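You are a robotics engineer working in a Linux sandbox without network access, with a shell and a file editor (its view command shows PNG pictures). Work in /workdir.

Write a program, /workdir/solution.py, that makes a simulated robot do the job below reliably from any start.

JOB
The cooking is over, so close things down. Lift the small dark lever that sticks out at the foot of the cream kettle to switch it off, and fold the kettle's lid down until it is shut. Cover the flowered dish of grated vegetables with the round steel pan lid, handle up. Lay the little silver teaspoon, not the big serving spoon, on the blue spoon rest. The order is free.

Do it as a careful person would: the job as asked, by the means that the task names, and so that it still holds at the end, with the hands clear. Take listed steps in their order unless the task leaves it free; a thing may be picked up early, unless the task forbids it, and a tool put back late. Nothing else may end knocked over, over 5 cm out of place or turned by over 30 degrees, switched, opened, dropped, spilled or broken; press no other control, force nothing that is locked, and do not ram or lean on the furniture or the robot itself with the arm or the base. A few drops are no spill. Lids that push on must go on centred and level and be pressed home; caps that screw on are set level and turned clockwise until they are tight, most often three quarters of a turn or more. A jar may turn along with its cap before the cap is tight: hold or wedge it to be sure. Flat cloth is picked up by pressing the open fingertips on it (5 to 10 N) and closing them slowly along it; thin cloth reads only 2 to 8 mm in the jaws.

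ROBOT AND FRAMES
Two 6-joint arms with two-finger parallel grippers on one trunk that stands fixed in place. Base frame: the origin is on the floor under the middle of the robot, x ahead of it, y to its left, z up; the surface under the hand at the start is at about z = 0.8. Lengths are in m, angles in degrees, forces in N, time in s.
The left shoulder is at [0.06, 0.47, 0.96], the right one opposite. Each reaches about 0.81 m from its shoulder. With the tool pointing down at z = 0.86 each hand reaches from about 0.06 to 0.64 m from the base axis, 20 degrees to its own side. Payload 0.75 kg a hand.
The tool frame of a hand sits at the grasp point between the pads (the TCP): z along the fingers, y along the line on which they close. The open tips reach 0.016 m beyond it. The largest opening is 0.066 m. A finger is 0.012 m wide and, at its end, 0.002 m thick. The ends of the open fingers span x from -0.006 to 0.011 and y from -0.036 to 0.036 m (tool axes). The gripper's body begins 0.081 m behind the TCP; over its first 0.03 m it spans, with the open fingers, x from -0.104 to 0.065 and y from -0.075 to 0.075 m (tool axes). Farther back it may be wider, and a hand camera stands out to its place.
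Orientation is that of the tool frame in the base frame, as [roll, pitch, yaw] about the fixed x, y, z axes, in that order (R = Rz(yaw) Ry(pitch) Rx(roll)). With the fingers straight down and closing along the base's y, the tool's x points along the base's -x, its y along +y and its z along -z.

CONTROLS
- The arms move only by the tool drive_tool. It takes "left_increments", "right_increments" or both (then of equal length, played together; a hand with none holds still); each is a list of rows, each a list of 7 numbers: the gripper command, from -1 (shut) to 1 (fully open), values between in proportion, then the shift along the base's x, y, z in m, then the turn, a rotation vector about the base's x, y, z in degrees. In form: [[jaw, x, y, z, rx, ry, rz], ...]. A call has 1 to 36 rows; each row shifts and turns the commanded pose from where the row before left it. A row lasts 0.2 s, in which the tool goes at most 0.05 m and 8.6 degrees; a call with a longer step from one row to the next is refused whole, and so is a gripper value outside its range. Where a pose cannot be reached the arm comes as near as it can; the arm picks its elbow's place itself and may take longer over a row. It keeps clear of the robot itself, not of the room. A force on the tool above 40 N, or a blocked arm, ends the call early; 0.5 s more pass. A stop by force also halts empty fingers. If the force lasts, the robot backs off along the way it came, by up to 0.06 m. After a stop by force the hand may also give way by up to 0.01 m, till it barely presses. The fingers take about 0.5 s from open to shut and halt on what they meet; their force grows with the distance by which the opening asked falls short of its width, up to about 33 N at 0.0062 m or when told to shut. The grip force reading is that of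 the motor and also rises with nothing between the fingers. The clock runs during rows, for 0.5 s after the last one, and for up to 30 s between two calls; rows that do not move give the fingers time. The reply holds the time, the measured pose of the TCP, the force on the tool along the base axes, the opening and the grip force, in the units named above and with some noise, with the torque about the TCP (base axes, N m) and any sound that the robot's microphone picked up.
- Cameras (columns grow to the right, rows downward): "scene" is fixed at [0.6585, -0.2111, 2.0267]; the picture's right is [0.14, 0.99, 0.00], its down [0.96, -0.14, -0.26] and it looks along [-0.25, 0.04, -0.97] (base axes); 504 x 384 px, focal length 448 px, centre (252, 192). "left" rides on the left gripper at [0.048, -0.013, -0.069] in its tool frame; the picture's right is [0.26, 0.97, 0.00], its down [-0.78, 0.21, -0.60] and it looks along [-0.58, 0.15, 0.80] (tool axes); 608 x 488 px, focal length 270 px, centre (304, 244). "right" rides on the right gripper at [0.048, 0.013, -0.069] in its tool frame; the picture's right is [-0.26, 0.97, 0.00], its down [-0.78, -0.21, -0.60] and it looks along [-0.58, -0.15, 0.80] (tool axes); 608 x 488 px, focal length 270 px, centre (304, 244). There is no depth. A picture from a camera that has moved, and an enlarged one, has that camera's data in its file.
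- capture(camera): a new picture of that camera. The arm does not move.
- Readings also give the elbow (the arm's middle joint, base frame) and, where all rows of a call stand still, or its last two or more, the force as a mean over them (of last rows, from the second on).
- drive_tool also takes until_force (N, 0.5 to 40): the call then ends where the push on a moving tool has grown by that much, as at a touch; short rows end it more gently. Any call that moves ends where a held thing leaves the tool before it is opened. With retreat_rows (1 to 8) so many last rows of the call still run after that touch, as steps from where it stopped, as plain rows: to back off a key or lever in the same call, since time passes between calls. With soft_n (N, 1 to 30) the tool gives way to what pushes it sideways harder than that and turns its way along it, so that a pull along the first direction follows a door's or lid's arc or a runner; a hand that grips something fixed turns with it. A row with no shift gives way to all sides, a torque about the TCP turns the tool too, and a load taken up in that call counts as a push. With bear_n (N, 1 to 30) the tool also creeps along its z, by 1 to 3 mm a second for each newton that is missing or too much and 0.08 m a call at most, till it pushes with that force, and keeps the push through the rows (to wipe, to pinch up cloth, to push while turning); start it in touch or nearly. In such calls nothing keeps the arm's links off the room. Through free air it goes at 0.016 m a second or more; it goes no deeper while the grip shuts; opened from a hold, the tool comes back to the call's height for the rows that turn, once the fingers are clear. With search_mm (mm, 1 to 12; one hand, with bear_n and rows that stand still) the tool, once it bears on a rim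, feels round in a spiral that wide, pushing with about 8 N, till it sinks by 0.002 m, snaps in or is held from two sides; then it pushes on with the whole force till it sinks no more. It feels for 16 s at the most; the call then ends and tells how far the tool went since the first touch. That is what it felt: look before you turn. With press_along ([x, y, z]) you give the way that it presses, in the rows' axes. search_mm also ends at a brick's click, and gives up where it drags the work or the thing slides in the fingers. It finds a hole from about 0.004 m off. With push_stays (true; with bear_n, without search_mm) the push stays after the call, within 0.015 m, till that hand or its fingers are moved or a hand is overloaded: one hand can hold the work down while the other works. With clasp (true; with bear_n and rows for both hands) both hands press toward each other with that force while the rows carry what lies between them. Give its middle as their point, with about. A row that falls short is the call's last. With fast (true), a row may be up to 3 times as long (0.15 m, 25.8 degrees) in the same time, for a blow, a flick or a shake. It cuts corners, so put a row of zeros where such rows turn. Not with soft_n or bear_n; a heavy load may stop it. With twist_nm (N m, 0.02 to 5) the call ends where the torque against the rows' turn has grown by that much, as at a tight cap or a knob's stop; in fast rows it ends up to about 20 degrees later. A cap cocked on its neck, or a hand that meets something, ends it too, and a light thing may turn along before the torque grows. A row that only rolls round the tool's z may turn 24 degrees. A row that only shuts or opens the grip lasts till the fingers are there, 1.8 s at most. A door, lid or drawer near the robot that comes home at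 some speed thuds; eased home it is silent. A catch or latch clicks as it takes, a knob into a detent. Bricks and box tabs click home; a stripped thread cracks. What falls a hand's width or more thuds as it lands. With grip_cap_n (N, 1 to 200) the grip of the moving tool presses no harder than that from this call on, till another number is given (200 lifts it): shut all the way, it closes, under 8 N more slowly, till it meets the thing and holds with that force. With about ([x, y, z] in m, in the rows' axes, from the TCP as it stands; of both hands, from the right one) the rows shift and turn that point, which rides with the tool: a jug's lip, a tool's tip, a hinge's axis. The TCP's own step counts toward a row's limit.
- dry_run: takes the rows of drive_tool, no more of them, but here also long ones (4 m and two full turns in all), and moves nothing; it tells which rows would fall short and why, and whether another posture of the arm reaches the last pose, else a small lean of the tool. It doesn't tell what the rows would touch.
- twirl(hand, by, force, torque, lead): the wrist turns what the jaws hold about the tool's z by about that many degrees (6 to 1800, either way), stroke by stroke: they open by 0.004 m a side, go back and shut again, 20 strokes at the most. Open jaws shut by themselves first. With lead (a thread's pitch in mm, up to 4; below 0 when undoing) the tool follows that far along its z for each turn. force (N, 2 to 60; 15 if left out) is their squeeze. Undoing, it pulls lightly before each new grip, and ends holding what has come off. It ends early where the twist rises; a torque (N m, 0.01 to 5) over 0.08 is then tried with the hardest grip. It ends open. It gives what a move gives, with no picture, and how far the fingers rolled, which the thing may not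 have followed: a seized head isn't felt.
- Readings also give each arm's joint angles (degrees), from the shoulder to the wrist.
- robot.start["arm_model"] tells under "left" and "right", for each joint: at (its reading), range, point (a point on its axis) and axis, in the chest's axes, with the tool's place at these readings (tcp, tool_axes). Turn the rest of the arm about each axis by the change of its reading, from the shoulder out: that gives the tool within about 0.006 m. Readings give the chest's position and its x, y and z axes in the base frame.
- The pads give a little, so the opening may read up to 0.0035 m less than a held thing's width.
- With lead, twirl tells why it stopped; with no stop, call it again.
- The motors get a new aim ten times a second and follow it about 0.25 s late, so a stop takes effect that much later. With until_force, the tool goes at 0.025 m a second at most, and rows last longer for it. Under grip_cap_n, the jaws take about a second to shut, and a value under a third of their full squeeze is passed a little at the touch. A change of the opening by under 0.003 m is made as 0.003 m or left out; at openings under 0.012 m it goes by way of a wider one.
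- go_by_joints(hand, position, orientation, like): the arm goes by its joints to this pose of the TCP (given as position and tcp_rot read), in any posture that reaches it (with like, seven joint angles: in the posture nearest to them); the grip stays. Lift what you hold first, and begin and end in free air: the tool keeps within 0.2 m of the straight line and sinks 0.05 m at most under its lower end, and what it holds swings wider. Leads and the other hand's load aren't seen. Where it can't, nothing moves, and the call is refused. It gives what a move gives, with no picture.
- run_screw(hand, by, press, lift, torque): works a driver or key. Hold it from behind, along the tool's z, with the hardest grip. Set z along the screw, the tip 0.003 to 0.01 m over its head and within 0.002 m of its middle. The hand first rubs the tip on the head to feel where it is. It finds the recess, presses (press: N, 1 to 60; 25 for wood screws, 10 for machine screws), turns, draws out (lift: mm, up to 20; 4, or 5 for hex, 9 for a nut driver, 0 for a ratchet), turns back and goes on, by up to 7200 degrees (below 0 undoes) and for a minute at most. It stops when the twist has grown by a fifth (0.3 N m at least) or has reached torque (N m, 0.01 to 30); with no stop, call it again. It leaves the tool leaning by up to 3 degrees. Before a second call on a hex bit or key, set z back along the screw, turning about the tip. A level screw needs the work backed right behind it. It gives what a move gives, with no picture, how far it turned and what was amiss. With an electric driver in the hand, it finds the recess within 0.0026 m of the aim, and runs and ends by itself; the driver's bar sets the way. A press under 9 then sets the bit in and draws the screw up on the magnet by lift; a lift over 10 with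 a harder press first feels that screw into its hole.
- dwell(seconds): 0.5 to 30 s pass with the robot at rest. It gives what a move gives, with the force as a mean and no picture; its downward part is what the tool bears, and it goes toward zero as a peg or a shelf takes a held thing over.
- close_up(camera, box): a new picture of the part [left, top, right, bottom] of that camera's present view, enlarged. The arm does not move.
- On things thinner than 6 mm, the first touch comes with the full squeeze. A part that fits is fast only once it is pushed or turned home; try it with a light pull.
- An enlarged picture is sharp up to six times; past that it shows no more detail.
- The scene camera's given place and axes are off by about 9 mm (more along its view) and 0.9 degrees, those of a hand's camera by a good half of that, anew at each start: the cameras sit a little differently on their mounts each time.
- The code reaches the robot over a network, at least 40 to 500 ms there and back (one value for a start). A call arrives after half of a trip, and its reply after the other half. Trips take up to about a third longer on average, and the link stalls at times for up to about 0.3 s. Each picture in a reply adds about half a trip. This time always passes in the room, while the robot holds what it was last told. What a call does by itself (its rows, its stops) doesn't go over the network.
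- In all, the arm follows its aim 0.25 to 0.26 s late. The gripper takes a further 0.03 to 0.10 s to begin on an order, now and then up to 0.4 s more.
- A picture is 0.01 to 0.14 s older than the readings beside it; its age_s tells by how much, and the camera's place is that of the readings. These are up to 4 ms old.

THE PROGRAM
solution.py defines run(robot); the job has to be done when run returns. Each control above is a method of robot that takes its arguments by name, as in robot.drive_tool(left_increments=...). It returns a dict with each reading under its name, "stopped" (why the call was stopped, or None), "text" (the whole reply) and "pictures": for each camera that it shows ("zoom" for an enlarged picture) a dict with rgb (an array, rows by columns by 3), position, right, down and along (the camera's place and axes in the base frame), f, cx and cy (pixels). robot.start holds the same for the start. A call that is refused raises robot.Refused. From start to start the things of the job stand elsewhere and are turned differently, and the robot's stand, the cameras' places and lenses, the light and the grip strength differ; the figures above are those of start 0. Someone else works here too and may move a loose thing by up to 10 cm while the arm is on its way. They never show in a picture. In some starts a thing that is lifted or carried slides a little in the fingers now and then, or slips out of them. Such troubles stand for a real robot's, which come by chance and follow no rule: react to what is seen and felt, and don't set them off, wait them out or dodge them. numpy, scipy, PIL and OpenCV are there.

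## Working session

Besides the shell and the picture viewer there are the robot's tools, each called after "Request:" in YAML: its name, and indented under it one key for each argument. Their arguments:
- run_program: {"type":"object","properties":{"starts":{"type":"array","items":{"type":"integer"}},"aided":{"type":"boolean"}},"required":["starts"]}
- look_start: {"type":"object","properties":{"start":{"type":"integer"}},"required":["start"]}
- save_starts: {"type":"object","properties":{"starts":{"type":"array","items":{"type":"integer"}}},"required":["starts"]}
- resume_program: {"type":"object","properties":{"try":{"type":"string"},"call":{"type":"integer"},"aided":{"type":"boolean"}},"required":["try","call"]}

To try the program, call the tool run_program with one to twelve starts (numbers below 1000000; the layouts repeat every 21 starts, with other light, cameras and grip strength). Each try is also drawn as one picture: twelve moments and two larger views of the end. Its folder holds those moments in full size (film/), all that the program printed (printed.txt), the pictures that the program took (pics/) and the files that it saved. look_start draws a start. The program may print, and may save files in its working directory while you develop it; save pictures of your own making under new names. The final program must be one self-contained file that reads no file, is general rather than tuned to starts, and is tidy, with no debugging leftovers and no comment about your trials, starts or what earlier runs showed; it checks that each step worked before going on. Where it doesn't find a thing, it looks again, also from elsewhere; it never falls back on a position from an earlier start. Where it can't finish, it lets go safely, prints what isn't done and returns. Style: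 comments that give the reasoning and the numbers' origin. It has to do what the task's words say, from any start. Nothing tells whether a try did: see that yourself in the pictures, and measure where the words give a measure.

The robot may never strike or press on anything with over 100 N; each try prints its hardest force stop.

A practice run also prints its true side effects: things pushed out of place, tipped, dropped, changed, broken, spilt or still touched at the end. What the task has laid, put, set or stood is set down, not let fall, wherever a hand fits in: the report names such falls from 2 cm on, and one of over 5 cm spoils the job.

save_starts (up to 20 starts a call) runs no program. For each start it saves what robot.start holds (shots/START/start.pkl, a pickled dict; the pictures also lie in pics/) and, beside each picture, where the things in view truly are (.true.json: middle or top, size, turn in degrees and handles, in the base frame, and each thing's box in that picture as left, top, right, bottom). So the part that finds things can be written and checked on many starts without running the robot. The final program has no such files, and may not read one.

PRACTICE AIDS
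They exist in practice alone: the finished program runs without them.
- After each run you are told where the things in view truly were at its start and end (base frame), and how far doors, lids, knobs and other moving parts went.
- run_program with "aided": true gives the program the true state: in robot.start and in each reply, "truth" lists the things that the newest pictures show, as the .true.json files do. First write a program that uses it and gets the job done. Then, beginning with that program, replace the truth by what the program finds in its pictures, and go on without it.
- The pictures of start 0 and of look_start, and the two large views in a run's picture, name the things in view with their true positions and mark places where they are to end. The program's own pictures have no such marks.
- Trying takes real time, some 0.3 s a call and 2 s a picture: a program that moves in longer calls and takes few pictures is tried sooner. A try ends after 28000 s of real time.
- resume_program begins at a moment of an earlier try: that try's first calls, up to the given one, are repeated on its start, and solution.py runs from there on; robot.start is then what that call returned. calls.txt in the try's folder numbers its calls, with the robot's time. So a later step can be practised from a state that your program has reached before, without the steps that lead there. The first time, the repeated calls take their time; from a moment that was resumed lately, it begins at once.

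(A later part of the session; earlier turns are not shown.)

```bash
cd /workdir; cat dev/src/40_find.py dev/src/42_solid.py
```

```text
# ---------------------------------------------------------------- colours

def hues(view):
    """Brightness, ln(red / green) and ln(green / blue) of each pixel.

    The ratios hardly change with the light.  Wood has about 0.45 and 0.4, steel and white
    china 0 to 0.15 in both, the rest -0.5 and -0.6, the vegetables 0.15 and 1.2.
    """
    red, green, blue = np.moveaxis(blur(view.rgb, 0.6) + 6, -1, 0)
    return np.maximum(np.maximum(red, green), blue), np.log(red / green), np.log(green / blue)


def ramp(values, none, full):
    return np.clip((values - none) / (full - none), 0, 1)


def greyness(view):
    _, warm, _ = hues(view)
    return ramp(warm, 0.4, 0.05) * ramp(warm, -0.4, -0.1)


def blueness(view):
    _, warm, yellow = hues(view)
    return ramp(warm + yellow, 0.3, -0.6)


def yellowness(view):
    _, warm, yellow = hues(view)
    return ramp(yellow - 2 * np.abs(warm), 0.1, 0.6)


def whiteness(view):
    bright, warm, yellow = hues(view)
    return ramp(bright, 80, 130) * ramp(warm, 0.35, 0.18) * ramp(np.abs(yellow), 0.6, 0.35)


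def blackness(view):
    bright, warm, _ = hues(view)
    return ramp(bright, 125, 85) * ramp(np.abs(warm), 0.35, 0.15)


def paleness(view):
    """Pale, bare wood, which has about 0.1 and 0.3."""
    bright, warm, yellow = hues(view)
    return ramp(bright, 90, 140) * ramp(warm, 0.35, 0.2) * ramp(np.abs(yellow - 0.38), 0.3, 0.15)


# ---------------------------------------------------------------- flat things, by their outline

class Sighted:
    """Where a thing is: the middle of its foot, its yaw, and how well it fitted (0 to 1).

    'tilt' is a rotation vector, for a thing that leans on another.
    """

    def __init__(self, place, yaw=0.0, size=1.0, tilt=(0, 0, 0)):
        self.place, self.yaw, self.size, self.tilt = np.array(place, float), float(yaw), size, tilt
        self.score = 0.0

    @property
    def axes(self):
        return turn(self.tilt) @ turn(np.radians(self.yaw) * UP)

    def points(self, own):
        """Points given in the thing's own axes, in the map."""
        return self.place + self.size * np.asarray(own, float) @ self.axes.T

    def pose(self, own):
        """A pose of the hand given in the thing's own axes, in the map."""
        return pose_of(self.points(own[:3]), self.axes @ hand_axes(own), own[5] + self.yaw)


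def climb(score, guess, strides, is_round=False):
    """The best pose near a guess, by score(thing, stride), in ever smaller strides (m).

    A round thing has no yaw to fit; its size is fitted instead, as the map's scale is up
    to 2.5 % off.
    """
    def posed(v):
        place = guess.place + [v[0] / 1000, v[1] / 1000, 0]
        if is_round:
            return Sighted(place, guess.yaw, 1 + 0.03 * np.tanh(v[2] / 3))
        return Sighted(place, guess.yaw + v[2])

    best = np.zeros(3)
    for stride in strides:
        start = best + 700 * stride * np.eye(4, 3, -1)
        best = minimize(lambda v: -score(posed(v), stride), best, method='Nelder-Mead',
                        options=dict(initial_simplex=start, xatol=0.1, fatol=1e-3, maxfev=150)).x
    return posed(best)


class Outline:
    """The rim of a thing that is the same on both sides of its x axis.

    It fits where the measure of its colour is high just inside and low just outside.
    """

    def __init__(self, stations, colour, neck=None, slant=0.0):
        """'stations' are (x, half width, height) from end to end; 'slant' is dz/dy.

        A thing without a neck is round; else handle and bowl, which meet at x = neck,
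        must both fit: the bars of a trivet make good handles.
        """
        side = np.array(stations, float)
        run = np.r_[0, np.cumsum(np.linalg.norm(np.diff(side[:, :2], axis=0), axis=1))]
        even = (np.arange(50) + 0.5) / 50 * run[-1]
        side = np.column_stack([np.interp(even, run, column) for column in side.T])
        normals = np.cross(UP, np.gradient(side, axis=0))
        normals /= np.linalg.norm(normals, axis=1, keepdims=True)
        self.edge = np.vstack([side, side * [1, -1, 1]])
        self.edge[:, 2] += slant * self.edge[:, 1]
        self.normals = np.vstack([normals, normals * [1, -1, 1]])
        self.colour, self.is_round = colour, neck is None
        x = self.edge[:, 0]
        self.parts = np.array([np.isfinite(x)] if self.is_round else [x < neck, x >= neck])

    def pairs(self, width):
        """Points that far inside and outside the rim, but never past the middle line."""
        inward = np.minimum(width, np.abs(self.edge[:, 1:2] / self.normals[:, 1:2]))
        return self.edge - inward * self.normals, self.edge + width * self.normals

    def layers(self, view):
        return self.colour(view)[..., None]

    def steps(self, inner, outer, seen):
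        return np.mean(inner - outer, 0)[:, 0], seen

    def contrast(self, view, layers, thing, width, partly):
        """Mean step across the rim; it falls off where too little of it is in view.

        Steps of three widths make a peak at the best fit, where one would make a plateau.
        """
        points = thing.points([self.pairs(share * width) for share in (0.4, 0.7, 1)])
        points = points.swapaxes(0, 1).reshape(6, -1, 3)
        inner, outer = view.sample(layers, points).reshape(2, 3, len(self.edge), -1)
        steps, seen = self.steps(inner, outer, view.sees(points).all(0))
        if partly:
            return float(np.sum(steps * seen) / max(seen.sum(), 0.25 * len(seen)))
        means = self.parts @ (steps * seen) / np.maximum(self.parts @ (1.0 * seen), 0.6 * self.parts.sum(1))
        return float(np.prod(np.maximum(means, 1e-3)) ** (1 / len(means)))

    def fit(self, view, guess, layers=None, partly=False):
        """The best fit near a guess, scored across up to 0.004 m each way."""
        layers = self.layers(view) if layers is None else layers
        found = climb(lambda thing, width: self.contrast(view, layers, thing, width, partly),
                      guess, (0.008, 0.004, 0.002), self.is_round)
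        found.score = self.contrast(view, layers, found, 0.004, partly)
        return found

    def sift(self, flat):
        return flat[..., 0]

    def search(self, view, centre, reach, count=4, partly=False):
        """The likeliest places, best first, within that reach of a centre at foot height."""
        layers = self.layers(view)
        step, height = 0.002, self.edge[:, 2].mean()
        half = int(np.abs(self.edge[:, :2]).max() / step) + 5
        raster = grid(centre + height * UP, np.add(reach, half * step), step)
        seen = view.sees(raster).astype(np.float32)
        flat = self.sift(view.sample(layers, raster).reshape(seen.shape + (-1,))) * seen
        # What is hidden is filled in from its surroundings, so that it makes no edges.
        flat = blur(np.where(seen > 0, flat, blur(flat, 6) / np.maximum(blur(seen, 6), 0.01)), 0.8)
        yaws = np.arange(0, 1 if self.is_round else 360, 4)
        scores = np.ones((len(yaws),) + tuple(np.array(flat.shape) - 2 * half), np.float32)
        for (which, yaw), part in itertools.product(enumerate(yaws), self.parts):
            kernel = np.zeros((2 * half + 1,) * 2, np.float32)
            for sign, own in zip((1, -1), self.pairs(0.005)):
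                cells = np.int32(np.round(Sighted(np.zeros(3), yaw).points(own[part]) / step)) + half
                np.add.at(kernel, (cells[:, 0], cells[:, 1]), sign)
            scores[which] *= np.maximum(cv2.matchTemplate(flat, kernel, cv2.TM_CCORR), 0)
        found = []
        for _ in range(count):
            which, row, column = np.unravel_index(scores.argmax(), scores.shape)
            guess = Sighted(raster[row + half, column + half] - height * UP, yaws[which])
            found.append(self.fit(view, guess, layers, partly))
            alike = np.abs(wrap(yaws - guess.yaw)) < 30
            scores[alike, max(row - 10, 0):row + 11, max(column - 10, 0):column + 11] = -1
        return sorted(found, key=lambda thing: -thing.score)


class Slender(Outline):
    """A thin steel thing: it must stand out on both sides at once, as no mere edge does.

    Glare turns the wood as grey as steel, so a step in brightness counts as well.
    """

    def layers(self, view):
        bright, warm, yellow = hues(view)
        return np.dstack([self.colour(view), warm / 0.3, yellow / 0.4, np.log(bright) / 0.9])

    def steps(self, inner, outer, seen):
        steps = np.mean(np.sqrt(inner[..., 0]) * np.tanh(np.linalg.norm((inner - outer)[..., 1:], axis=-1)), 0)
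        steps, seen = steps.reshape(2, -1), seen.reshape(2, -1)
        steps = np.where(seen, steps, 0.7 * steps[::-1])
        # The better side counts a little, for a spoon that lies along the counter's edge.
        return np.tile(0.8 * steps.min(0) + 0.2 * steps.max(0), 2), np.tile(seen.any(0), 2)

    def sift(self, flat):
        """Grey that is narrower than 0.04 m, and grey that glitters."""
        grey, light = flat[..., 0].copy(), flat[..., 3].copy()
        disc = cv2.getStructuringElement(cv2.MORPH_ELLIPSE, (21, 21))
        glitter = np.tanh(5 * blur(np.abs(light - cv2.medianBlur(light, 5)), 1.2))
        return cv2.morphologyEx(grey, cv2.MORPH_TOPHAT, disc) + 2 * grey * glitter


def arc(centre, length, width, height, first=180, last=0):
    """Stations along half an ellipse, or part of it."""
    return [(centre + length * np.cos(a), width * np.sin(a), height)
            for a in np.radians(np.linspace(first, last, 25))]


# Shapes as triangulated from pictures, from the middle of each thing's foot; x points to the
# bowl of the spoon and of the rest.  At 0.14 m the outline fits no serving spoon.  The rest
# has a round bottom and lies tipped by 8 degrees.
SPOON = Slender(arc(-0.066, 0.004, 0.0047, 0.002, 180, 90)
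                + [(-0.043, 0.0045, 0.0025), (-0.006, 0.0029, 0.0096), (0.012, 0.0023, 0.013),
                   (0.021, 0.0027, 0.013)] + arc(0.046, 0.0235, 0.0145, 0.0097, 165, 0),
                greyness, neck=0.023)
SPOON_BOWL = np.array([0.046, 0, 0.007])
REST = Outline(arc(-0.086, 0.023, 0.0238, 0.0105, 180, 90) + [(-0.012, 0.0245, 0.0147)]
               + arc(0.05, 0.0595, 0.0475, 0.018, 145, 0), blueness, neck=0.0, slant=0.14)
DISH_RADIUS, DISH_HEIGHT, LID_RADIUS = 0.0875, 0.048, 0.0825
GROOVES = 0.0735             # the radius between the lid's two grooves
ON_DISH = 0.045              # the lid's foot, where the dish's flared wall is as wide as it
DISH = Outline(arc(0, DISH_RADIUS, DISH_RADIUS, DISH_HEIGHT), whiteness)
LID = Outline(arc(0, LID_RADIUS, LID_RADIUS, 0.005), greyness)
KETTLE_BASE = Outline(arc(0, 0.09, 0.09, 0.012), blackness)
# The wooden spoon stands in the pot, so its handle reaches out high above the counter.
STIRRER = Outline(arc(-0.092, 0.008, 0.008, 0.255, 180, 90) + [(0.072, 0.0065, 0.152), (0.1, 0.02, 0.135)],
                  paleness, neck=-0.02)
STRAP = np.array([(x, 0, np.interp(abs(x), [0.025, 0.047], [0.033, 0.012]))
                  for x in np.linspace(-0.055, 0.055, 45)])


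def strap_direction(view, lid):
    """(yaw, strength) of the lid's strap handle: a line of sharp edges on smooth steel."""
    size = view.focal * 0.001 / np.linalg.norm(lid.place - view.place)
    light = np.log(hues(view)[0] + 15)
    sharp = np.abs(blur(light, 0.6 * size) - blur(light, 2.5 * size))
    sharp = np.minimum(sharp / 0.15, 1) * ramp(yellowness(view), 0.3, 0)
    strip = STRAP + np.linspace(-0.005, 0.005, 7)[:, None, None] * [0, 1, 0]
    yaws = np.arange(0, 180)
    points = np.array([Sighted(lid.place, yaw, 1, lid.tilt).points(strip).reshape(-1, 3) for yaw in yaws])
    seen = view.sees(points)
    strengths = np.sum(view.sample(sharp, points) * seen, 1) / np.maximum(seen.sum(1), 100)
    return yaws[strengths.argmax()], strengths.max() - np.median(strengths)


def fit_grooves(view, guess, reach):
    """The lid near a guess, by the two dark grooves near its rim, which show on any ground."""
    light = np.log(view.rgb.max(-1) + 15)
    rings = np.vstack([circle(0.005 * UP, GROOVES + off, 60) for off in (-0.0042, -0.002, 0, 0.002, 0.0042)])
    places, lids = grid(guess.place, reach, 0.001).reshape(-1, 3), []
    for size in np.linspace(0.98, 1.02, 5):
        points = places[:, None] + Sighted(np.zeros(3), 0, size, guess.tilt).points(rings)
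        seen = view.sees(points).reshape(-1, 5, 60).all(1)
        tones = view.sample(light, points).reshape(-1, 5, 60)
        depths = np.tanh((np.minimum(tones[:, :-2:2], tones[:, 2::2]) - tones[:, 1::2]) / 0.1).mean(1)
        scores = np.sum(np.maximum(depths, -0.25) * seen, 1) / np.maximum(seen.sum(1), 20)
        lids.append(Sighted(places[scores.argmax()], guess.yaw, size, guess.tilt))
        lids[-1].score = scores.max()
    return best_of(lids, -1)


def dark_rings(view, centre, reach, count):
    """Middles of the likeliest rings of thin dark lines that are as wide as the lid's grooves."""
    step, half = 0.001, 80
    raster = grid(centre + 0.02 * UP, np.add(reach, half * step), step)
    light = blur(view.sample(np.log(view.rgb.max(-1) + 15), raster), 0.8)
    seen = cv2.erode(np.float32(view.sees(raster)), np.ones((7, 7)))
    x, y = np.mgrid[-half:half + 1, -half:half + 1] * step
    ring, way = np.abs(np.hypot(x, y) - GROOVES) < 0.004, np.degrees(np.arctan2(y, x))
    scores = 0
    for across in np.arange(0, 180, 22.5):
        sides = [cv2.warpAffine(light, np.c_[np.eye(2), side * heading(across)[1::-1]], light.shape[::-1])
                 for side in (-2.1, 2.1)]
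        lines = seen * np.tanh(np.maximum(np.minimum(*sides) - light, 0) / 0.04)
        sector = np.float32(ring & (np.abs(wrap(way - across, 180)) < 11.25))
        # By their roots the sectors count only together: the grain's lines all run one way.
        scores = scores + np.sqrt(np.maximum(cv2.matchTemplate(lines, sector, cv2.TM_CCORR), 0))
    for _ in range(count):
        row, column = np.unravel_index(scores.argmax(), scores.shape)
        yield raster[row + half, column + half]
        scores[max(row - 20, 0):row + 21, max(column - 20, 0):column + 21] = 0


def lid_rests(view, middle, dish):
    """How a lid whose middle shows at that point may lie: on the counter or on the dish."""
    def at(height, tilt=(0, 0, 0)):
        return Sighted(view.on_level(view.project(middle), TOP + height + 0.005) - 0.005 * UP, tilt=tilt)

    off = gap(middle, dish.place) if dish else np.inf
    if off > 0.11:
        yield at(0)
    if off < 0.1:
        yield at(np.interp(off, [0.01, 0.05], [ON_DISH, DISH_HEIGHT]))
    if 0.085 < off < DISH_RADIUS + LID_RADIUS:
        # It leans on the rim, and touches the counter 0.075 m from its middle.
        tilt = np.arctan(DISH_HEIGHT / (off - DISH_RADIUS + 0.07))
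        yield at(0.075 * np.sin(tilt), tilt * heading(bearing(middle - dish.place) + 90))


def share(view, measure, thing, radius, own_centre):
    """Mean of a measure over what is in view of a level disc on a thing."""
    points = thing.points(np.vstack([circle(np.array(own_centre), radius * r, 30) for r in (0.3, 0.6, 0.9)]))
    seen = view.sees(points)
    return float(np.sum(view.sample(measure, points) * seen) / max(seen.sum(), 10))


def best_of(things, least):
    """The thing with the best score, or None if that is under the least that will do."""
    best = max(things, key=lambda thing: thing.score)
    return best if best.score >= least else None


def find_spoon(view, centre, reach):
    """The teaspoon scores 0.5 or more.

    Bars and cords fit its outline half as well, but they have no bowl that is all steel
    (greyness 0.9 or more) and has a highlight (175 or more, 1.7 times its middle tone).
    """
    bright, grey = hues(view)[0], greyness(view)
    bowl = np.vstack([circle(SPOON_BOWL, r, 30) for r in (0.003, 0.006, 0.009, 0.011)])
    found = SPOON.search(view, centre, reach, 8)
    for spoon in found:
        tone, highlight = np.percentile(view.sample(bright, spoon.points(bowl)), [50, 95]) + 1
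        spoon.score *= (ramp(view.sample(grey, spoon.points(bowl)).mean(), 0.45, 0.8)
                        * ramp(highlight, 80, 140) * ramp(highlight / tone, 1.15, 1.5))
    return best_of(found, 0.38)


def find_rest(view, centre, reach):
    return best_of(REST.search(view, centre, reach, 2), 0.55)


def find_stirrer(view, centre, reach):
    return best_of(STIRRER.search(view, centre, reach), 0.4)


def find_dish(view, centre, reach):
    """Of the white dishes, the one with the yellow shreds in it."""
    found, yellow = DISH.search(view, centre, reach), yellowness(view)
    for dish in found:
        dish.score *= ramp(share(view, yellow, dish, 0.04, (0, 0, 0.025)), 0.1, 0.5)
    return best_of(found, 0.55)


def is_raised(lid):
    return lid.place[2] > TOP + 0.01


def find_dish_under(view, lid, last, margin):
    """The dish near its last place, by as much of its rim as a lid over it leaves in view."""
    view = view.without(lid.points(circle(0.005 * UP, LID_RADIUS + margin)))
    return (best_of([DISH.fit(view, last, partly=True)], 0.8)
            or best_of(DISH.search(view, last.place, 0.11, 3, partly=True), 0.6))


def find_lid(view, centre, reach, dish):
    """The grooved disc with a strap across it; its yaw is that of the strap.

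    The grooves fit with 0.25 or more, 0.1 if the lid leans and mirrors only the dark; the
    strap stands out by 0.25 or more.  The pot's rings fit as well, but have no strap (0.08).
    """
    found = [fit_grooves(view, guess, 0.008) for middle in dark_rings(view, centre, reach, 8)
             for guess in lid_rests(view, middle, dish)]
    for lid in found:
        lid.yaw, strength = strap_direction(view, lid)
        lid.score = np.sqrt(max(lid.score + 0.1, 0) * strength)
    return best_of(found, 0.18)


# ---------------------------------------------------------------- solids, as points on their surface

def lathe(*profile, spacing=0.005):
    """A round body with this profile of (radius, height)."""
    rings = []
    for a, b in zip(np.array(profile), np.array(profile)[1:]):
        for radius, z in np.linspace(a, b, int(np.linalg.norm(b - a) / spacing) + 2):
            rings.append(circle(z * UP, radius, int(2 * np.pi * radius / spacing) + 1))
    return np.vstack(rings)


def rod(a, b, radius):
    """A rod with round ends."""
    way = np.subtract(b, a)
    length = np.linalg.norm(way)
    tube = lathe((0, -radius), (0.7 * radius, -0.7 * radius), (radius, 0), (radius, length),
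                 (0.7 * radius, length + 0.7 * radius), (0, length + radius))
    tilt = np.arccos(way[2] / length) * heading(bearing(way) + 90)
    return a + tube @ turn(tilt).T


def block(low, high, spacing=0.005):
    lines = [np.linspace(a, b, int((b - a) / spacing) + 2) for a, b in zip(low, high)]
    points = np.array(list(itertools.product(*lines)))
    return points[np.any((points == low) | (points == high), 1)]


def filled(outline):
    return np.vstack([outline.edge * [1, part, 1] for part in np.linspace(0, 1, 10)])


SOLIDS = {
    'spoon': SPOON.edge,
    'rest': filled(REST),
    'dish': lathe((0.045, 0), (DISH_RADIUS, 0.05), (0, 0.05)),
    'stirrer': rod([-0.098, 0, 0.258], [0.1, 0, 0.135], 0.015),
    'lid': np.vstack([lathe((LID_RADIUS, 0), (LID_RADIUS, 0.005), (0, 0.015)), STRAP]),
}
# The gripper within the task's bounds: the fingers' rail, a camera block on either side of
# it and the motors up to the wrist, in the tool's axes.
GRIPPER_PARTS = [block((-0.035, -0.075, -0.111), (0.035, 0.075, -0.081), 0.012),
                 block((-0.104, -0.027, -0.127), (-0.035, 0.027, -0.081), 0.012),
                 block((0.035, -0.008, -0.111), (0.065, 0.034, -0.064), 0.012),
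                 lathe((0.04, -0.111), (0.04, -0.24), (0, -0.245), spacing=0.018)]
GRIPPER = np.vstack(GRIPPER_PARTS)
FOREARM_RADIUS = 0.045


def fingers(opening):
    """The fingers are wedges, as in finger_edges."""
    return np.array([(x, side * (opening / 2 + y), TIP[2] - back)
                     for back in np.arange(0, 0.09, 0.006) for side in (-1, 1)
                     for x in np.linspace(-0.0006 - 0.36 * back, 0.0092 + 0.203 * back, 3)
                     for y in (0, min(0.0024 + 0.43 * back, 0.035))])


def hand_solid(opening):
    """The whole hand, from its tips."""
    return np.vstack([fingers(opening), GRIPPER]) - TIP
```

```bash
cd /workdir; cat dev/src/45_kettle.py dev/src/50_job.py
```

```text
# ---------------------------------------------------------------- the kettle

# The kettle as triangulated from pictures: from the middle of its foot, x to the spout.
LEVER_BEARING = 120
LAMP = 0.109 * heading(LEVER_BEARING) + 0.033 * UP      # in the middle of the lever's paddle
LEVER = np.vstack([block((0.098, -0.013, 0.026), (0.124, 0.013, 0.033)),
                   block((0.078, -0.004, 0.031), (0.098, 0.004, 0.037))]
                  ) @ turn(np.radians(LEVER_BEARING) * UP).T
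HINGE = np.array([-0.062, 0.0, 0.215])
WIDE_OPEN = 82
BASE = lathe((0.0895, 0), (0.0895, 0.022), (0.078, 0.027))
BODY = lathe((0.078, 0.027), (0.061, 0.212))
MOUTH = np.vstack([lathe((0.061, 0.212), (0, 0.212)), rod([0.05, 0, 0.2], [0.078, 0, 0.206], 0.007)])
GRIP_LINE = [(-0.075, 0, 0.06), (-0.114, 0, 0.06), (-0.129, 0, 0.08), (-0.124, 0, 0.17),
             (-0.105, 0, 0.195), (-0.065, 0, 0.198)]
GRIP = [rod(a, b, 0.011) for a, b in zip(GRIP_LINE, GRIP_LINE[1:])]
FLAP = lathe((0, 0.213), (0.06, 0.213), (0.06, 0.219), (0, 0.226))
FLAP = FLAP[FLAP[:, 0] < 0.048]
KNOB = lathe((0.004, 0.225), (0.011, 0.237), (0, 0.244)) + [0.013, 0, 0]


def swung(points, angle):
    """Points of the shut kettle lid, with the lid open by that angle."""
    return HINGE + (points - HINGE) @ turn([0, -np.radians(angle), 0]).T


def kettle_parts(is_open):
    """The kettle's convex parts from the bottom up, each with its colour.

    The mouth is black, steel or white with steam, so any grey will do there.
    """
    black, cream, grey = np.eye(3)
    lid = [(swung(part, WIDE_OPEN * is_open), black if is_open else grey) for part in (FLAP, KNOB)]
    return ([(BASE, black), (LEVER, black), (BODY, cream), (MOUTH, grey)]
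            + [(part, black) for part in GRIP] + lid)


def kettle_match(view, layers, kettle, parts):
    """How much of a drawing of the kettle from above has the right colour, less how much has not."""
    hulls = [(view.project(kettle.points(part)), colour) for part, colour in parts]
    every = np.vstack([hull for hull, _ in hulls])
    low = np.clip(np.int32(every.min(0)) - 1, 0, np.array(layers.shape[1::-1]) - 2)
    high = np.maximum(np.int32(every.max(0)), low) + 2
    window = layers[low[1]:high[1], low[0]:high[0]]
    drawing = np.zeros(window.shape, np.uint8)
    for hull, colour in hulls:
        cv2.fillConvexPoly(drawing, cv2.convexHull(np.int32(16 * (hull - low))), colour, shift=4)
    # A kettle covers about 0.035 m2 of the counter.
    full = 0.035 * (view.focal / np.linalg.norm(view.place - kettle.place)) ** 2
    return float(np.sum(drawing * window)) / full


def corners(parts):
    """The parts with only as many of their points as a drawing needs."""
    ways = lathe(*[(0.012 * np.sin(a), 0.012 * np.cos(a)) for a in np.linspace(0, np.pi, 5)])
    ways = np.vstack([ways, circle(0.3 * UP, 1, 24), circle(-0.3 * UP, 1, 24)])
    return [(part[np.unique(np.argmax(part @ ways.T, 0))], colour) for part, colour in parts]


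def knob_shows(view, kettle):
    """Whether the lid's knob is where the shut lid has it: a dark ring round a lighter top."""
    light = np.log(view.rgb.max(-1) + 15)
    rings = np.array([circle(np.zeros(3), radius, 24) for radius in (0.006, 0.011, 0.0125, 0.018)])
    depths = []
    for place in grid(kettle.points([0.013, 0, 0.237]), 0.008, 0.001).reshape(-1, 3):
        top, *ring, lid = view.sample(light, place + rings)
        depths.append(np.mean(np.tanh((np.minimum(top, lid) - np.min(ring, 0)) / 0.15)))
    mark('knob', depth=max(depths))  # DEV
    return max(depths) > 0.42                          # shut gives 0.55 to 1, open about 0


def find_kettle(view, centre, reach, maybe_shut):
    """The kettle in a view from above; 'is_open' tells of its lid, which rests wide open or shut."""
    layers = 2 * np.dstack([blackness(view), whiteness(view), greyness(view)]) - 1
    layers *= view.free[..., None] * np.float32([1, 1, 0.5])
    guesses = [Sighted(base.place, yaw) for base in KETTLE_BASE.search(view, centre, reach, 5)
               for yaw in range(0, 360, 12)]
    for is_open in (False, True) if maybe_shut else (True,):
        match = functools.partial(kettle_match, view, layers, parts=corners(kettle_parts(is_open)))
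        kettle = climb(lambda thing, _: match(thing), max(guesses, key=match), (0.008, 0.003))
        kettle.score, kettle.is_open = match(kettle), is_open
        if is_open or knob_shows(view, kettle):
            return best_of([kettle], 0.35)             # a kettle scores 0.5 to 0.85


def find_lamp(view, kettle):
    """Where the lever's lamp shines, or None: it is 100 or more brighter than all round it."""
    raster = grid(kettle.points(LAMP), 0.03, 0.0005)
    light = view.sample(view.rgb[..., 2], raster) * view.sees(raster)
    ring = cv2.circle(np.zeros((41, 41), np.uint8), (20, 20), 18, 1, 2)
    dot = (blur(light, 2.5) - cv2.dilate(blur(light, 1), ring))[24:-24, 24:-24]
    mark('lamp', dot=dot.max(), view=view)  # DEV
    if dot.max() < 50:
        return None
    return raster[24:-24, 24:-24][dot > 0.7 * dot.max()].mean(0)


# ---------------------------------------------------------------- the workplace

# The part of the counter that the right arm can work on, and a pose from which the arm
# hides none of it from the scene camera.
MIDDLE, EXTENT = np.array([0.52, -0.22, TOP]), (0.34, 0.52)
ASIDE = hand_pose([0.2, -0.7, 1.08], -45)
STAND = block((0.13, -0.6, 0.83), (0.17, 0.4, 0.835), 0.01)      # front edge of the robot's table
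ROOMY = 0.025                                # clearance that is wanted on the way
LOADED_ROOM = 0.014                          # less with a load, which is carried low
OFF_EDGE = 0.05                              # how far in from the counter's edge a load is carried
NEEDED = ('kettle', 'dish', 'lid', 'rest', 'spoon')
# Over the emptier end of the counter; between them every joint turns by 15 degrees or more.
POSTURES = (hand_pose([0.33, -0.56, 0.97], 10, 5), hand_pose([0.40, -0.42, 0.94], -70, 20, 0),
            hand_pose([0.36, -0.42, 0.93], 75, 15, 0), hand_pose([0.30, -0.25, 0.97], 40, 15))
# Where the hand camera looks for what the scene camera has missed.  The first are higher
# than the open kettle, which may be the missing thing.
LOOKOUTS = [hand_pose([x, y, z], yaw) for x, y, z, yaw in (
    (0.25, -0.42, 1.16, 0), (0.28, -0.08, 1.16, 30), (0.5, -0.25, 1.16, 10), (0.48, -0.3, 1.0, 30),
    (0.22, -0.06, 0.98, 30), (0.22, -0.24, 0.98, 10), (0.24, -0.45, 0.98, 0))]


def front_edge(view):
    """The x at which the counter begins: the first row of a raster that is half wood."""
    raster = grid(MIDDLE, (0.4, 0.3), 0.003)
    return raster[np.argmax(view.sample(wood(view), raster).mean(1) > 0.5), 0, 0]


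def find_clutter(view, solids):
    """Points on whatever stands on the counter besides the known solids.

    One picture tells no heights.  Small things (a sponge) are taken as 0.035 m high,
    large ones (the hob) as 0.09 m, which is what they measure from the side.
    """
    step = 0.005
    raster = grid(MIDDLE + 0.01 * UP, np.add(EXTENT, 0.05), step)
    bare = np.uint8(view.sample(wood(view), raster) > 0.3)
    # The counter begins at its front edge; before that lies the floor.
    counter = np.zeros_like(bare)
    boards = cv2.findNonZero(cv2.morphologyEx(bare, cv2.MORPH_OPEN, np.ones((7, 7))))
    if boards is not None:
        cv2.fillConvexPoly(counter, cv2.convexHull(np.vstack([boards, boards + [0, len(bare)]])), 1)
    other = cv2.erode(counter, np.ones((3, 3))) & (1 - bare) & view.without(*solids).sees(raster)
    other = cv2.morphologyEx(other, cv2.MORPH_OPEN, np.ones((5, 5)))
    count, labels = cv2.connectedComponents(other)
    warm, heights = view.sample(hues(view)[1], raster), np.zeros(other.shape)
    for label in range(1, count):
        blob = np.uint8(labels == label)
        wider = cv2.dilate(blob, np.ones((5, 5))) > 0
        # Glare also greys the wood, but it fades out gently, where a thing has an edge.
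        if np.percentile(warm[wider & (blob == 0)], 75) - np.median(warm[blob > 0]) > 0.2:
            if blob.sum() * step ** 2 < 0.012:
                heights[blob > 0] = 0.035
            else:
                heights[cv2.dilate(blob, np.ones((9, 9))) > 0] = 0.09        # knobs stand out by 0.02 m
    return np.vstack([raster[heights >= z] + (z - 0.01) * UP for z in (0.005, 0.02, 0.035, 0.055, 0.075, 0.09)])


def roomiest(options, rooms, enough, least=0.003):
    """The first option with enough room, else the roomiest; rooms(option) yields its clearances."""
    best = None
    for option in options:
        found = enough
        for room in rooms(option):
            found = min(found, room)
            if found <= least:
                break
        else:
            best, least = option, found
            if least >= enough:
                break
    if best is None:
        raise Trouble('the hand finds no room')
    mark('room', room=float(least))  # DEV
    return best


class Workplace:
    """What is where, and how the hand gets about without touching it."""

    def __init__(self, robot):
        self.robot = robot
        self.arm = Arm(robot)
        self.things = {}
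        self.clutter = np.zeros((0, 3))
        self.load = np.zeros((0, 3))          # the carried thing, from the tips in tool axes
        self.way_back = []                    # poses by which it can be put down again
        self.map = self.view = self.edge = None
        self.missing = set(NEEDED)
        self.lever_lifted = self.flap_pushed = False
        self.attempt = 0                      # how often the present step has been tried before

    # -- keeping clear

    def solids(self, *but):
        """The convex parts of all things but the named ones."""
        return [thing.points(part) for name, thing in self.things.items() if name not in but
                for part in ([SOLIDS[name]] if name != 'kettle' else
                             [part for part, _ in kettle_parts(thing.is_open)])]

    def obstacles(self, *but):
        return cKDTree(np.vstack([self.arm.in_map(STAND), self.clutter] + self.solids(*but)))

    def room(self, poses, obstacles, ends=(), opening=None, load=None):
        """How far hand, load and forearm stay from the obstacles on a way; -1 if out of reach.

        Close to 'ends', poses at which a way has to begin or end, it can't be much roomier
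        than they are; that is not held against it.
        """
        arm, rows = self.arm, between([poses[0], *poses], 0.075)
        route = arm.route(rows)
        if route is None:
            return -1.0
        solid = np.vstack([hand_solid(arm.opening if opening is None else opening),
                           self.load if load is None else load])
        least = 0.04
        for pose, joints in zip(rows, route):
            axes, (elbow, wrist) = hand_axes(pose), np.degrees(joints[[2, 4]])
            room = min(obstacles.query(pose[:3] + solid @ axes.T, distance_upper_bound=0.04)[0].min(),
                       obstacles.query(np.linspace(*arm.bones(joints)[1:], 8))[0].min() - FOREARM_RADIUS,
                       # The counter's height is known twice as well as the obstacles' places.
                       2 * ((GRIPPER - TIP) @ axes[2] + pose[2] - TOP).min(),
                       # A straight elbow or wrist can't follow, and an elbow folded to 165
                       # degrees brings the hand to the robot's body; both count as a lack of room.
                       (elbow - 25) / 1600, (wrist - 5) / 700, (158 - elbow) / 700)
            if all(room < there - 0.004 + 0.2 * np.linalg.norm((pose - end) * ([1] * 3 + [0.002] * 3))
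                   for end, there in ends):
                least = min(least, room)
        return least

    def way(self, start, goal, obstacles, **hand):
        """The shortest way between two poses that is roomy, else the roomiest."""
        ends = [(pose, self.room([pose], obstacles, **hand)) for pose in (start, goal)]
        if ends[1][1] == -1:
            raise Trouble('the place is out of reach')
        # It may leave either end upward, toward the shoulder or away from it.
        stops = [shifted(pose, rise * UP + inward * heading(bearing(self.arm.chain.shoulder - pose[:3])))
                 for pose in (start, goal) for rise in (0, 0.025, 0.08, 0.2) for inward in (0, 0.08, 0.16, -0.06)]
        last, loaded = len(stops) // 2, len(hand.get('load', self.load)) > 0
        if loaded:
            # A long load may have to pass a narrow place first and turn afterwards.
            stops += [np.r_[stop[:3], start[3:]] for stop in stops[last:last + 8]]

        @functools.lru_cache(None)
        def leg(a, b):
            return self.room([stops[a], stops[b]], obstacles, ends, **hand)

        def rooms(pair):
            if loaded:
                # What slips from the fingers should neither fall far nor off the counter.
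                rise = max(stops[i][2] for i in pair) - max(start[2], goal[2])
                outside = min(start[0], goal[0], self.edge + OFF_EDGE) - min(stops[i][0] for i in pair)
                yield max(0.0155 - 0.05 * rise - 0.3 * max(outside, 0), 0.0055)
            yield from (leg(0, pair[0]), leg(pair[1], last))
            yield leg(*pair)

        def length(pair):
            places = np.array([stops[i][:3] for i in (0, *pair, last)]) * [1, 1, 3]
            return np.linalg.norm(np.diff(places, axis=0), axis=1).sum()

        pairs = sorted(itertools.product(range(last), range(last, len(stops))), key=length)
        a, b = roomiest(pairs, rooms, LOADED_ROOM if loaded else ROOMY, 0.005)
        return [stops[i] for i in dict.fromkeys((a, b, last)) if i]

    def travel(self, goal, but=(), speed=0.15, within=None):
        self.arm.move(*self.way(self.arm.pose, goal, self.obstacles(*but)), speed=speed, within=within)

    def visit(self, goal):
        """Whether the hand got to a pose that can be done without."""
        try:
            self.travel(goal)
        except Trouble:
            return False
        return True

    # -- looking

    def from_above(self, centre, reach, detail=0.0008):
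        """The scene camera's view, with what the arm hides masked out."""
        shoulder, elbow, wrist = self.arm.bones(self.arm.joints)
        tip, axes = self.arm.placed(self.arm.joints)
        hand = [tip + (part - TIP) @ axes.T for part in GRIPPER_PARTS + [fingers(self.arm.opening)]]
        limbs = [rod(a, b, FOREARM_RADIUS + 0.01) for a, b in ((shoulder, elbow), (elbow, wrist))]
        return scene_view(self.robot, centre, reach, detail).without(*hand, *limbs)

    def find(self, names, view, centre, reach):
        """Look for these things in a view, and strike those that it shows off the missing ones."""
        things = self.things
        finders = {'kettle': lambda: find_kettle(view, centre, reach, maybe_shut=self.flap_pushed),
                   'dish': lambda: find_dish(view, centre, reach),
                   'lid': lambda: find_lid(view, centre, reach, things.get('dish')),
                   'rest': lambda: find_rest(view, centre, reach),
                   'stirrer': lambda: find_stirrer(view, centre, reach),
                   'spoon': lambda: find_spoon(self.open_ground(view), centre, reach)}
        for name, finder in finders.items():
            self.enter(name, name in names and finder())
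        if 'dish' in names and 'lid' not in self.missing and is_raised(things['lid']):
            # A centred lid leaves only 0.005 m of the rim, so the mask must not be wider than the lid.
            self.enter('dish', find_dish_under(view, things['lid'], things['dish'], -0.003))

    def enter(self, name, found):
        if found:
            self.things[name] = found
            self.missing.discard(name)

    def open_ground(self, view):
        """The view without what kettle and dish hide, and what is beyond the arm's 0.81 m."""
        ground = grid(MIDDLE, np.add(EXTENT, 0.08), 0.02).reshape(-1, 3)
        ground = ground[(np.linalg.norm(ground - self.arm.chain.shoulder, axis=1) < 0.81)
                        & ((ground - view.place) @ view.axes[:, 2] > 0.05)]
        view = view.without(*self.solids('spoon', 'rest', 'lid', 'stirrer', *self.missing))
        view.free -= view.without(ground).free
        return view

    def survey(self):
        """With the arm aside, find all things from above."""
        view = self.view = scene_view(self.robot, MIDDLE, EXTENT, 0.0011)
        self.missing = set(NEEDED)
        self.find(self.missing | {'stirrer'}, view, MIDDLE, EXTENT)
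        self.clutter = find_clutter(view, self.solids('stirrer'))
        if self.map is None:
            self.map, self.edge = CounterMap([view], MIDDLE, np.add(EXTENT, 0.06)), front_edge(view)
        mark('survey', view=view, things=copy.deepcopy(self.things), missing=set(self.missing), errors=self.arm.errors)  # DEV

    def seek(self):
        """Look for the missing things with the hand camera, from one place after another."""
        if self.missing:
            self.arm.set_opening(FULL_OPENING)
        for pose in LOOKOUTS:
            if not self.missing or 'kettle' in self.missing and pose[2] < 1.15:
                break
            if self.visit(pose):
                view = self.look()
                self.find(self.missing.copy(), view, at_height(pose, TOP) + 0.08 * heading(pose[5]), 0.25)
                mark('seek', view=view, things=copy.deepcopy(self.things), missing=set(self.missing))  # DEV
                self.clutter = find_clutter(self.view, self.solids('stirrer'))

    def place_view(self, joints, view):
        """Refine the calibration with a hand camera's view; returns it at its best pose."""
        arm = self.arm
        known = len(arm.sightings)
        match, seen, information = self.map.locate(
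            view.moved(*arm.camera(joints)), *((8, 0.07) if known == 0 else (4, 0.03) if known < 3 else (0, 0)))
        # A true match correlates at 0.7 to 0.95, a false one under 0.6.
        mark('match', match=float(match))  # DEV
        if match > 0.7:
            arm.learn(joints, seen, information)
        return view.moved(*arm.camera(joints))

    def look(self):
        return self.place_view(self.arm.joints, self.arm.picture())

    def calibrate(self):
        """Look at the counter from unlike postures, till three or more views match the map."""
        arm = self.arm
        for nudge in ([0, 0, 0], [0.02, -0.05, 0.03], [-0.03, 0.03, 0.05]):
            shots = []
            for pose in POSTURES:
                if self.visit(shifted(pose, nudge)):
                    shots.append((arm.joints, arm.picture()))
            if len(shots) > 1 and not arm.sightings:
                arm.mount = find_mount([view for _, view in shots], arm.lens, arm.opening)
            for shot in shots:
                self.place_view(*shot)
            if len(arm.sightings) >= 3:
                return
        raise Trouble('the hand camera does not find its place over the counter')
```

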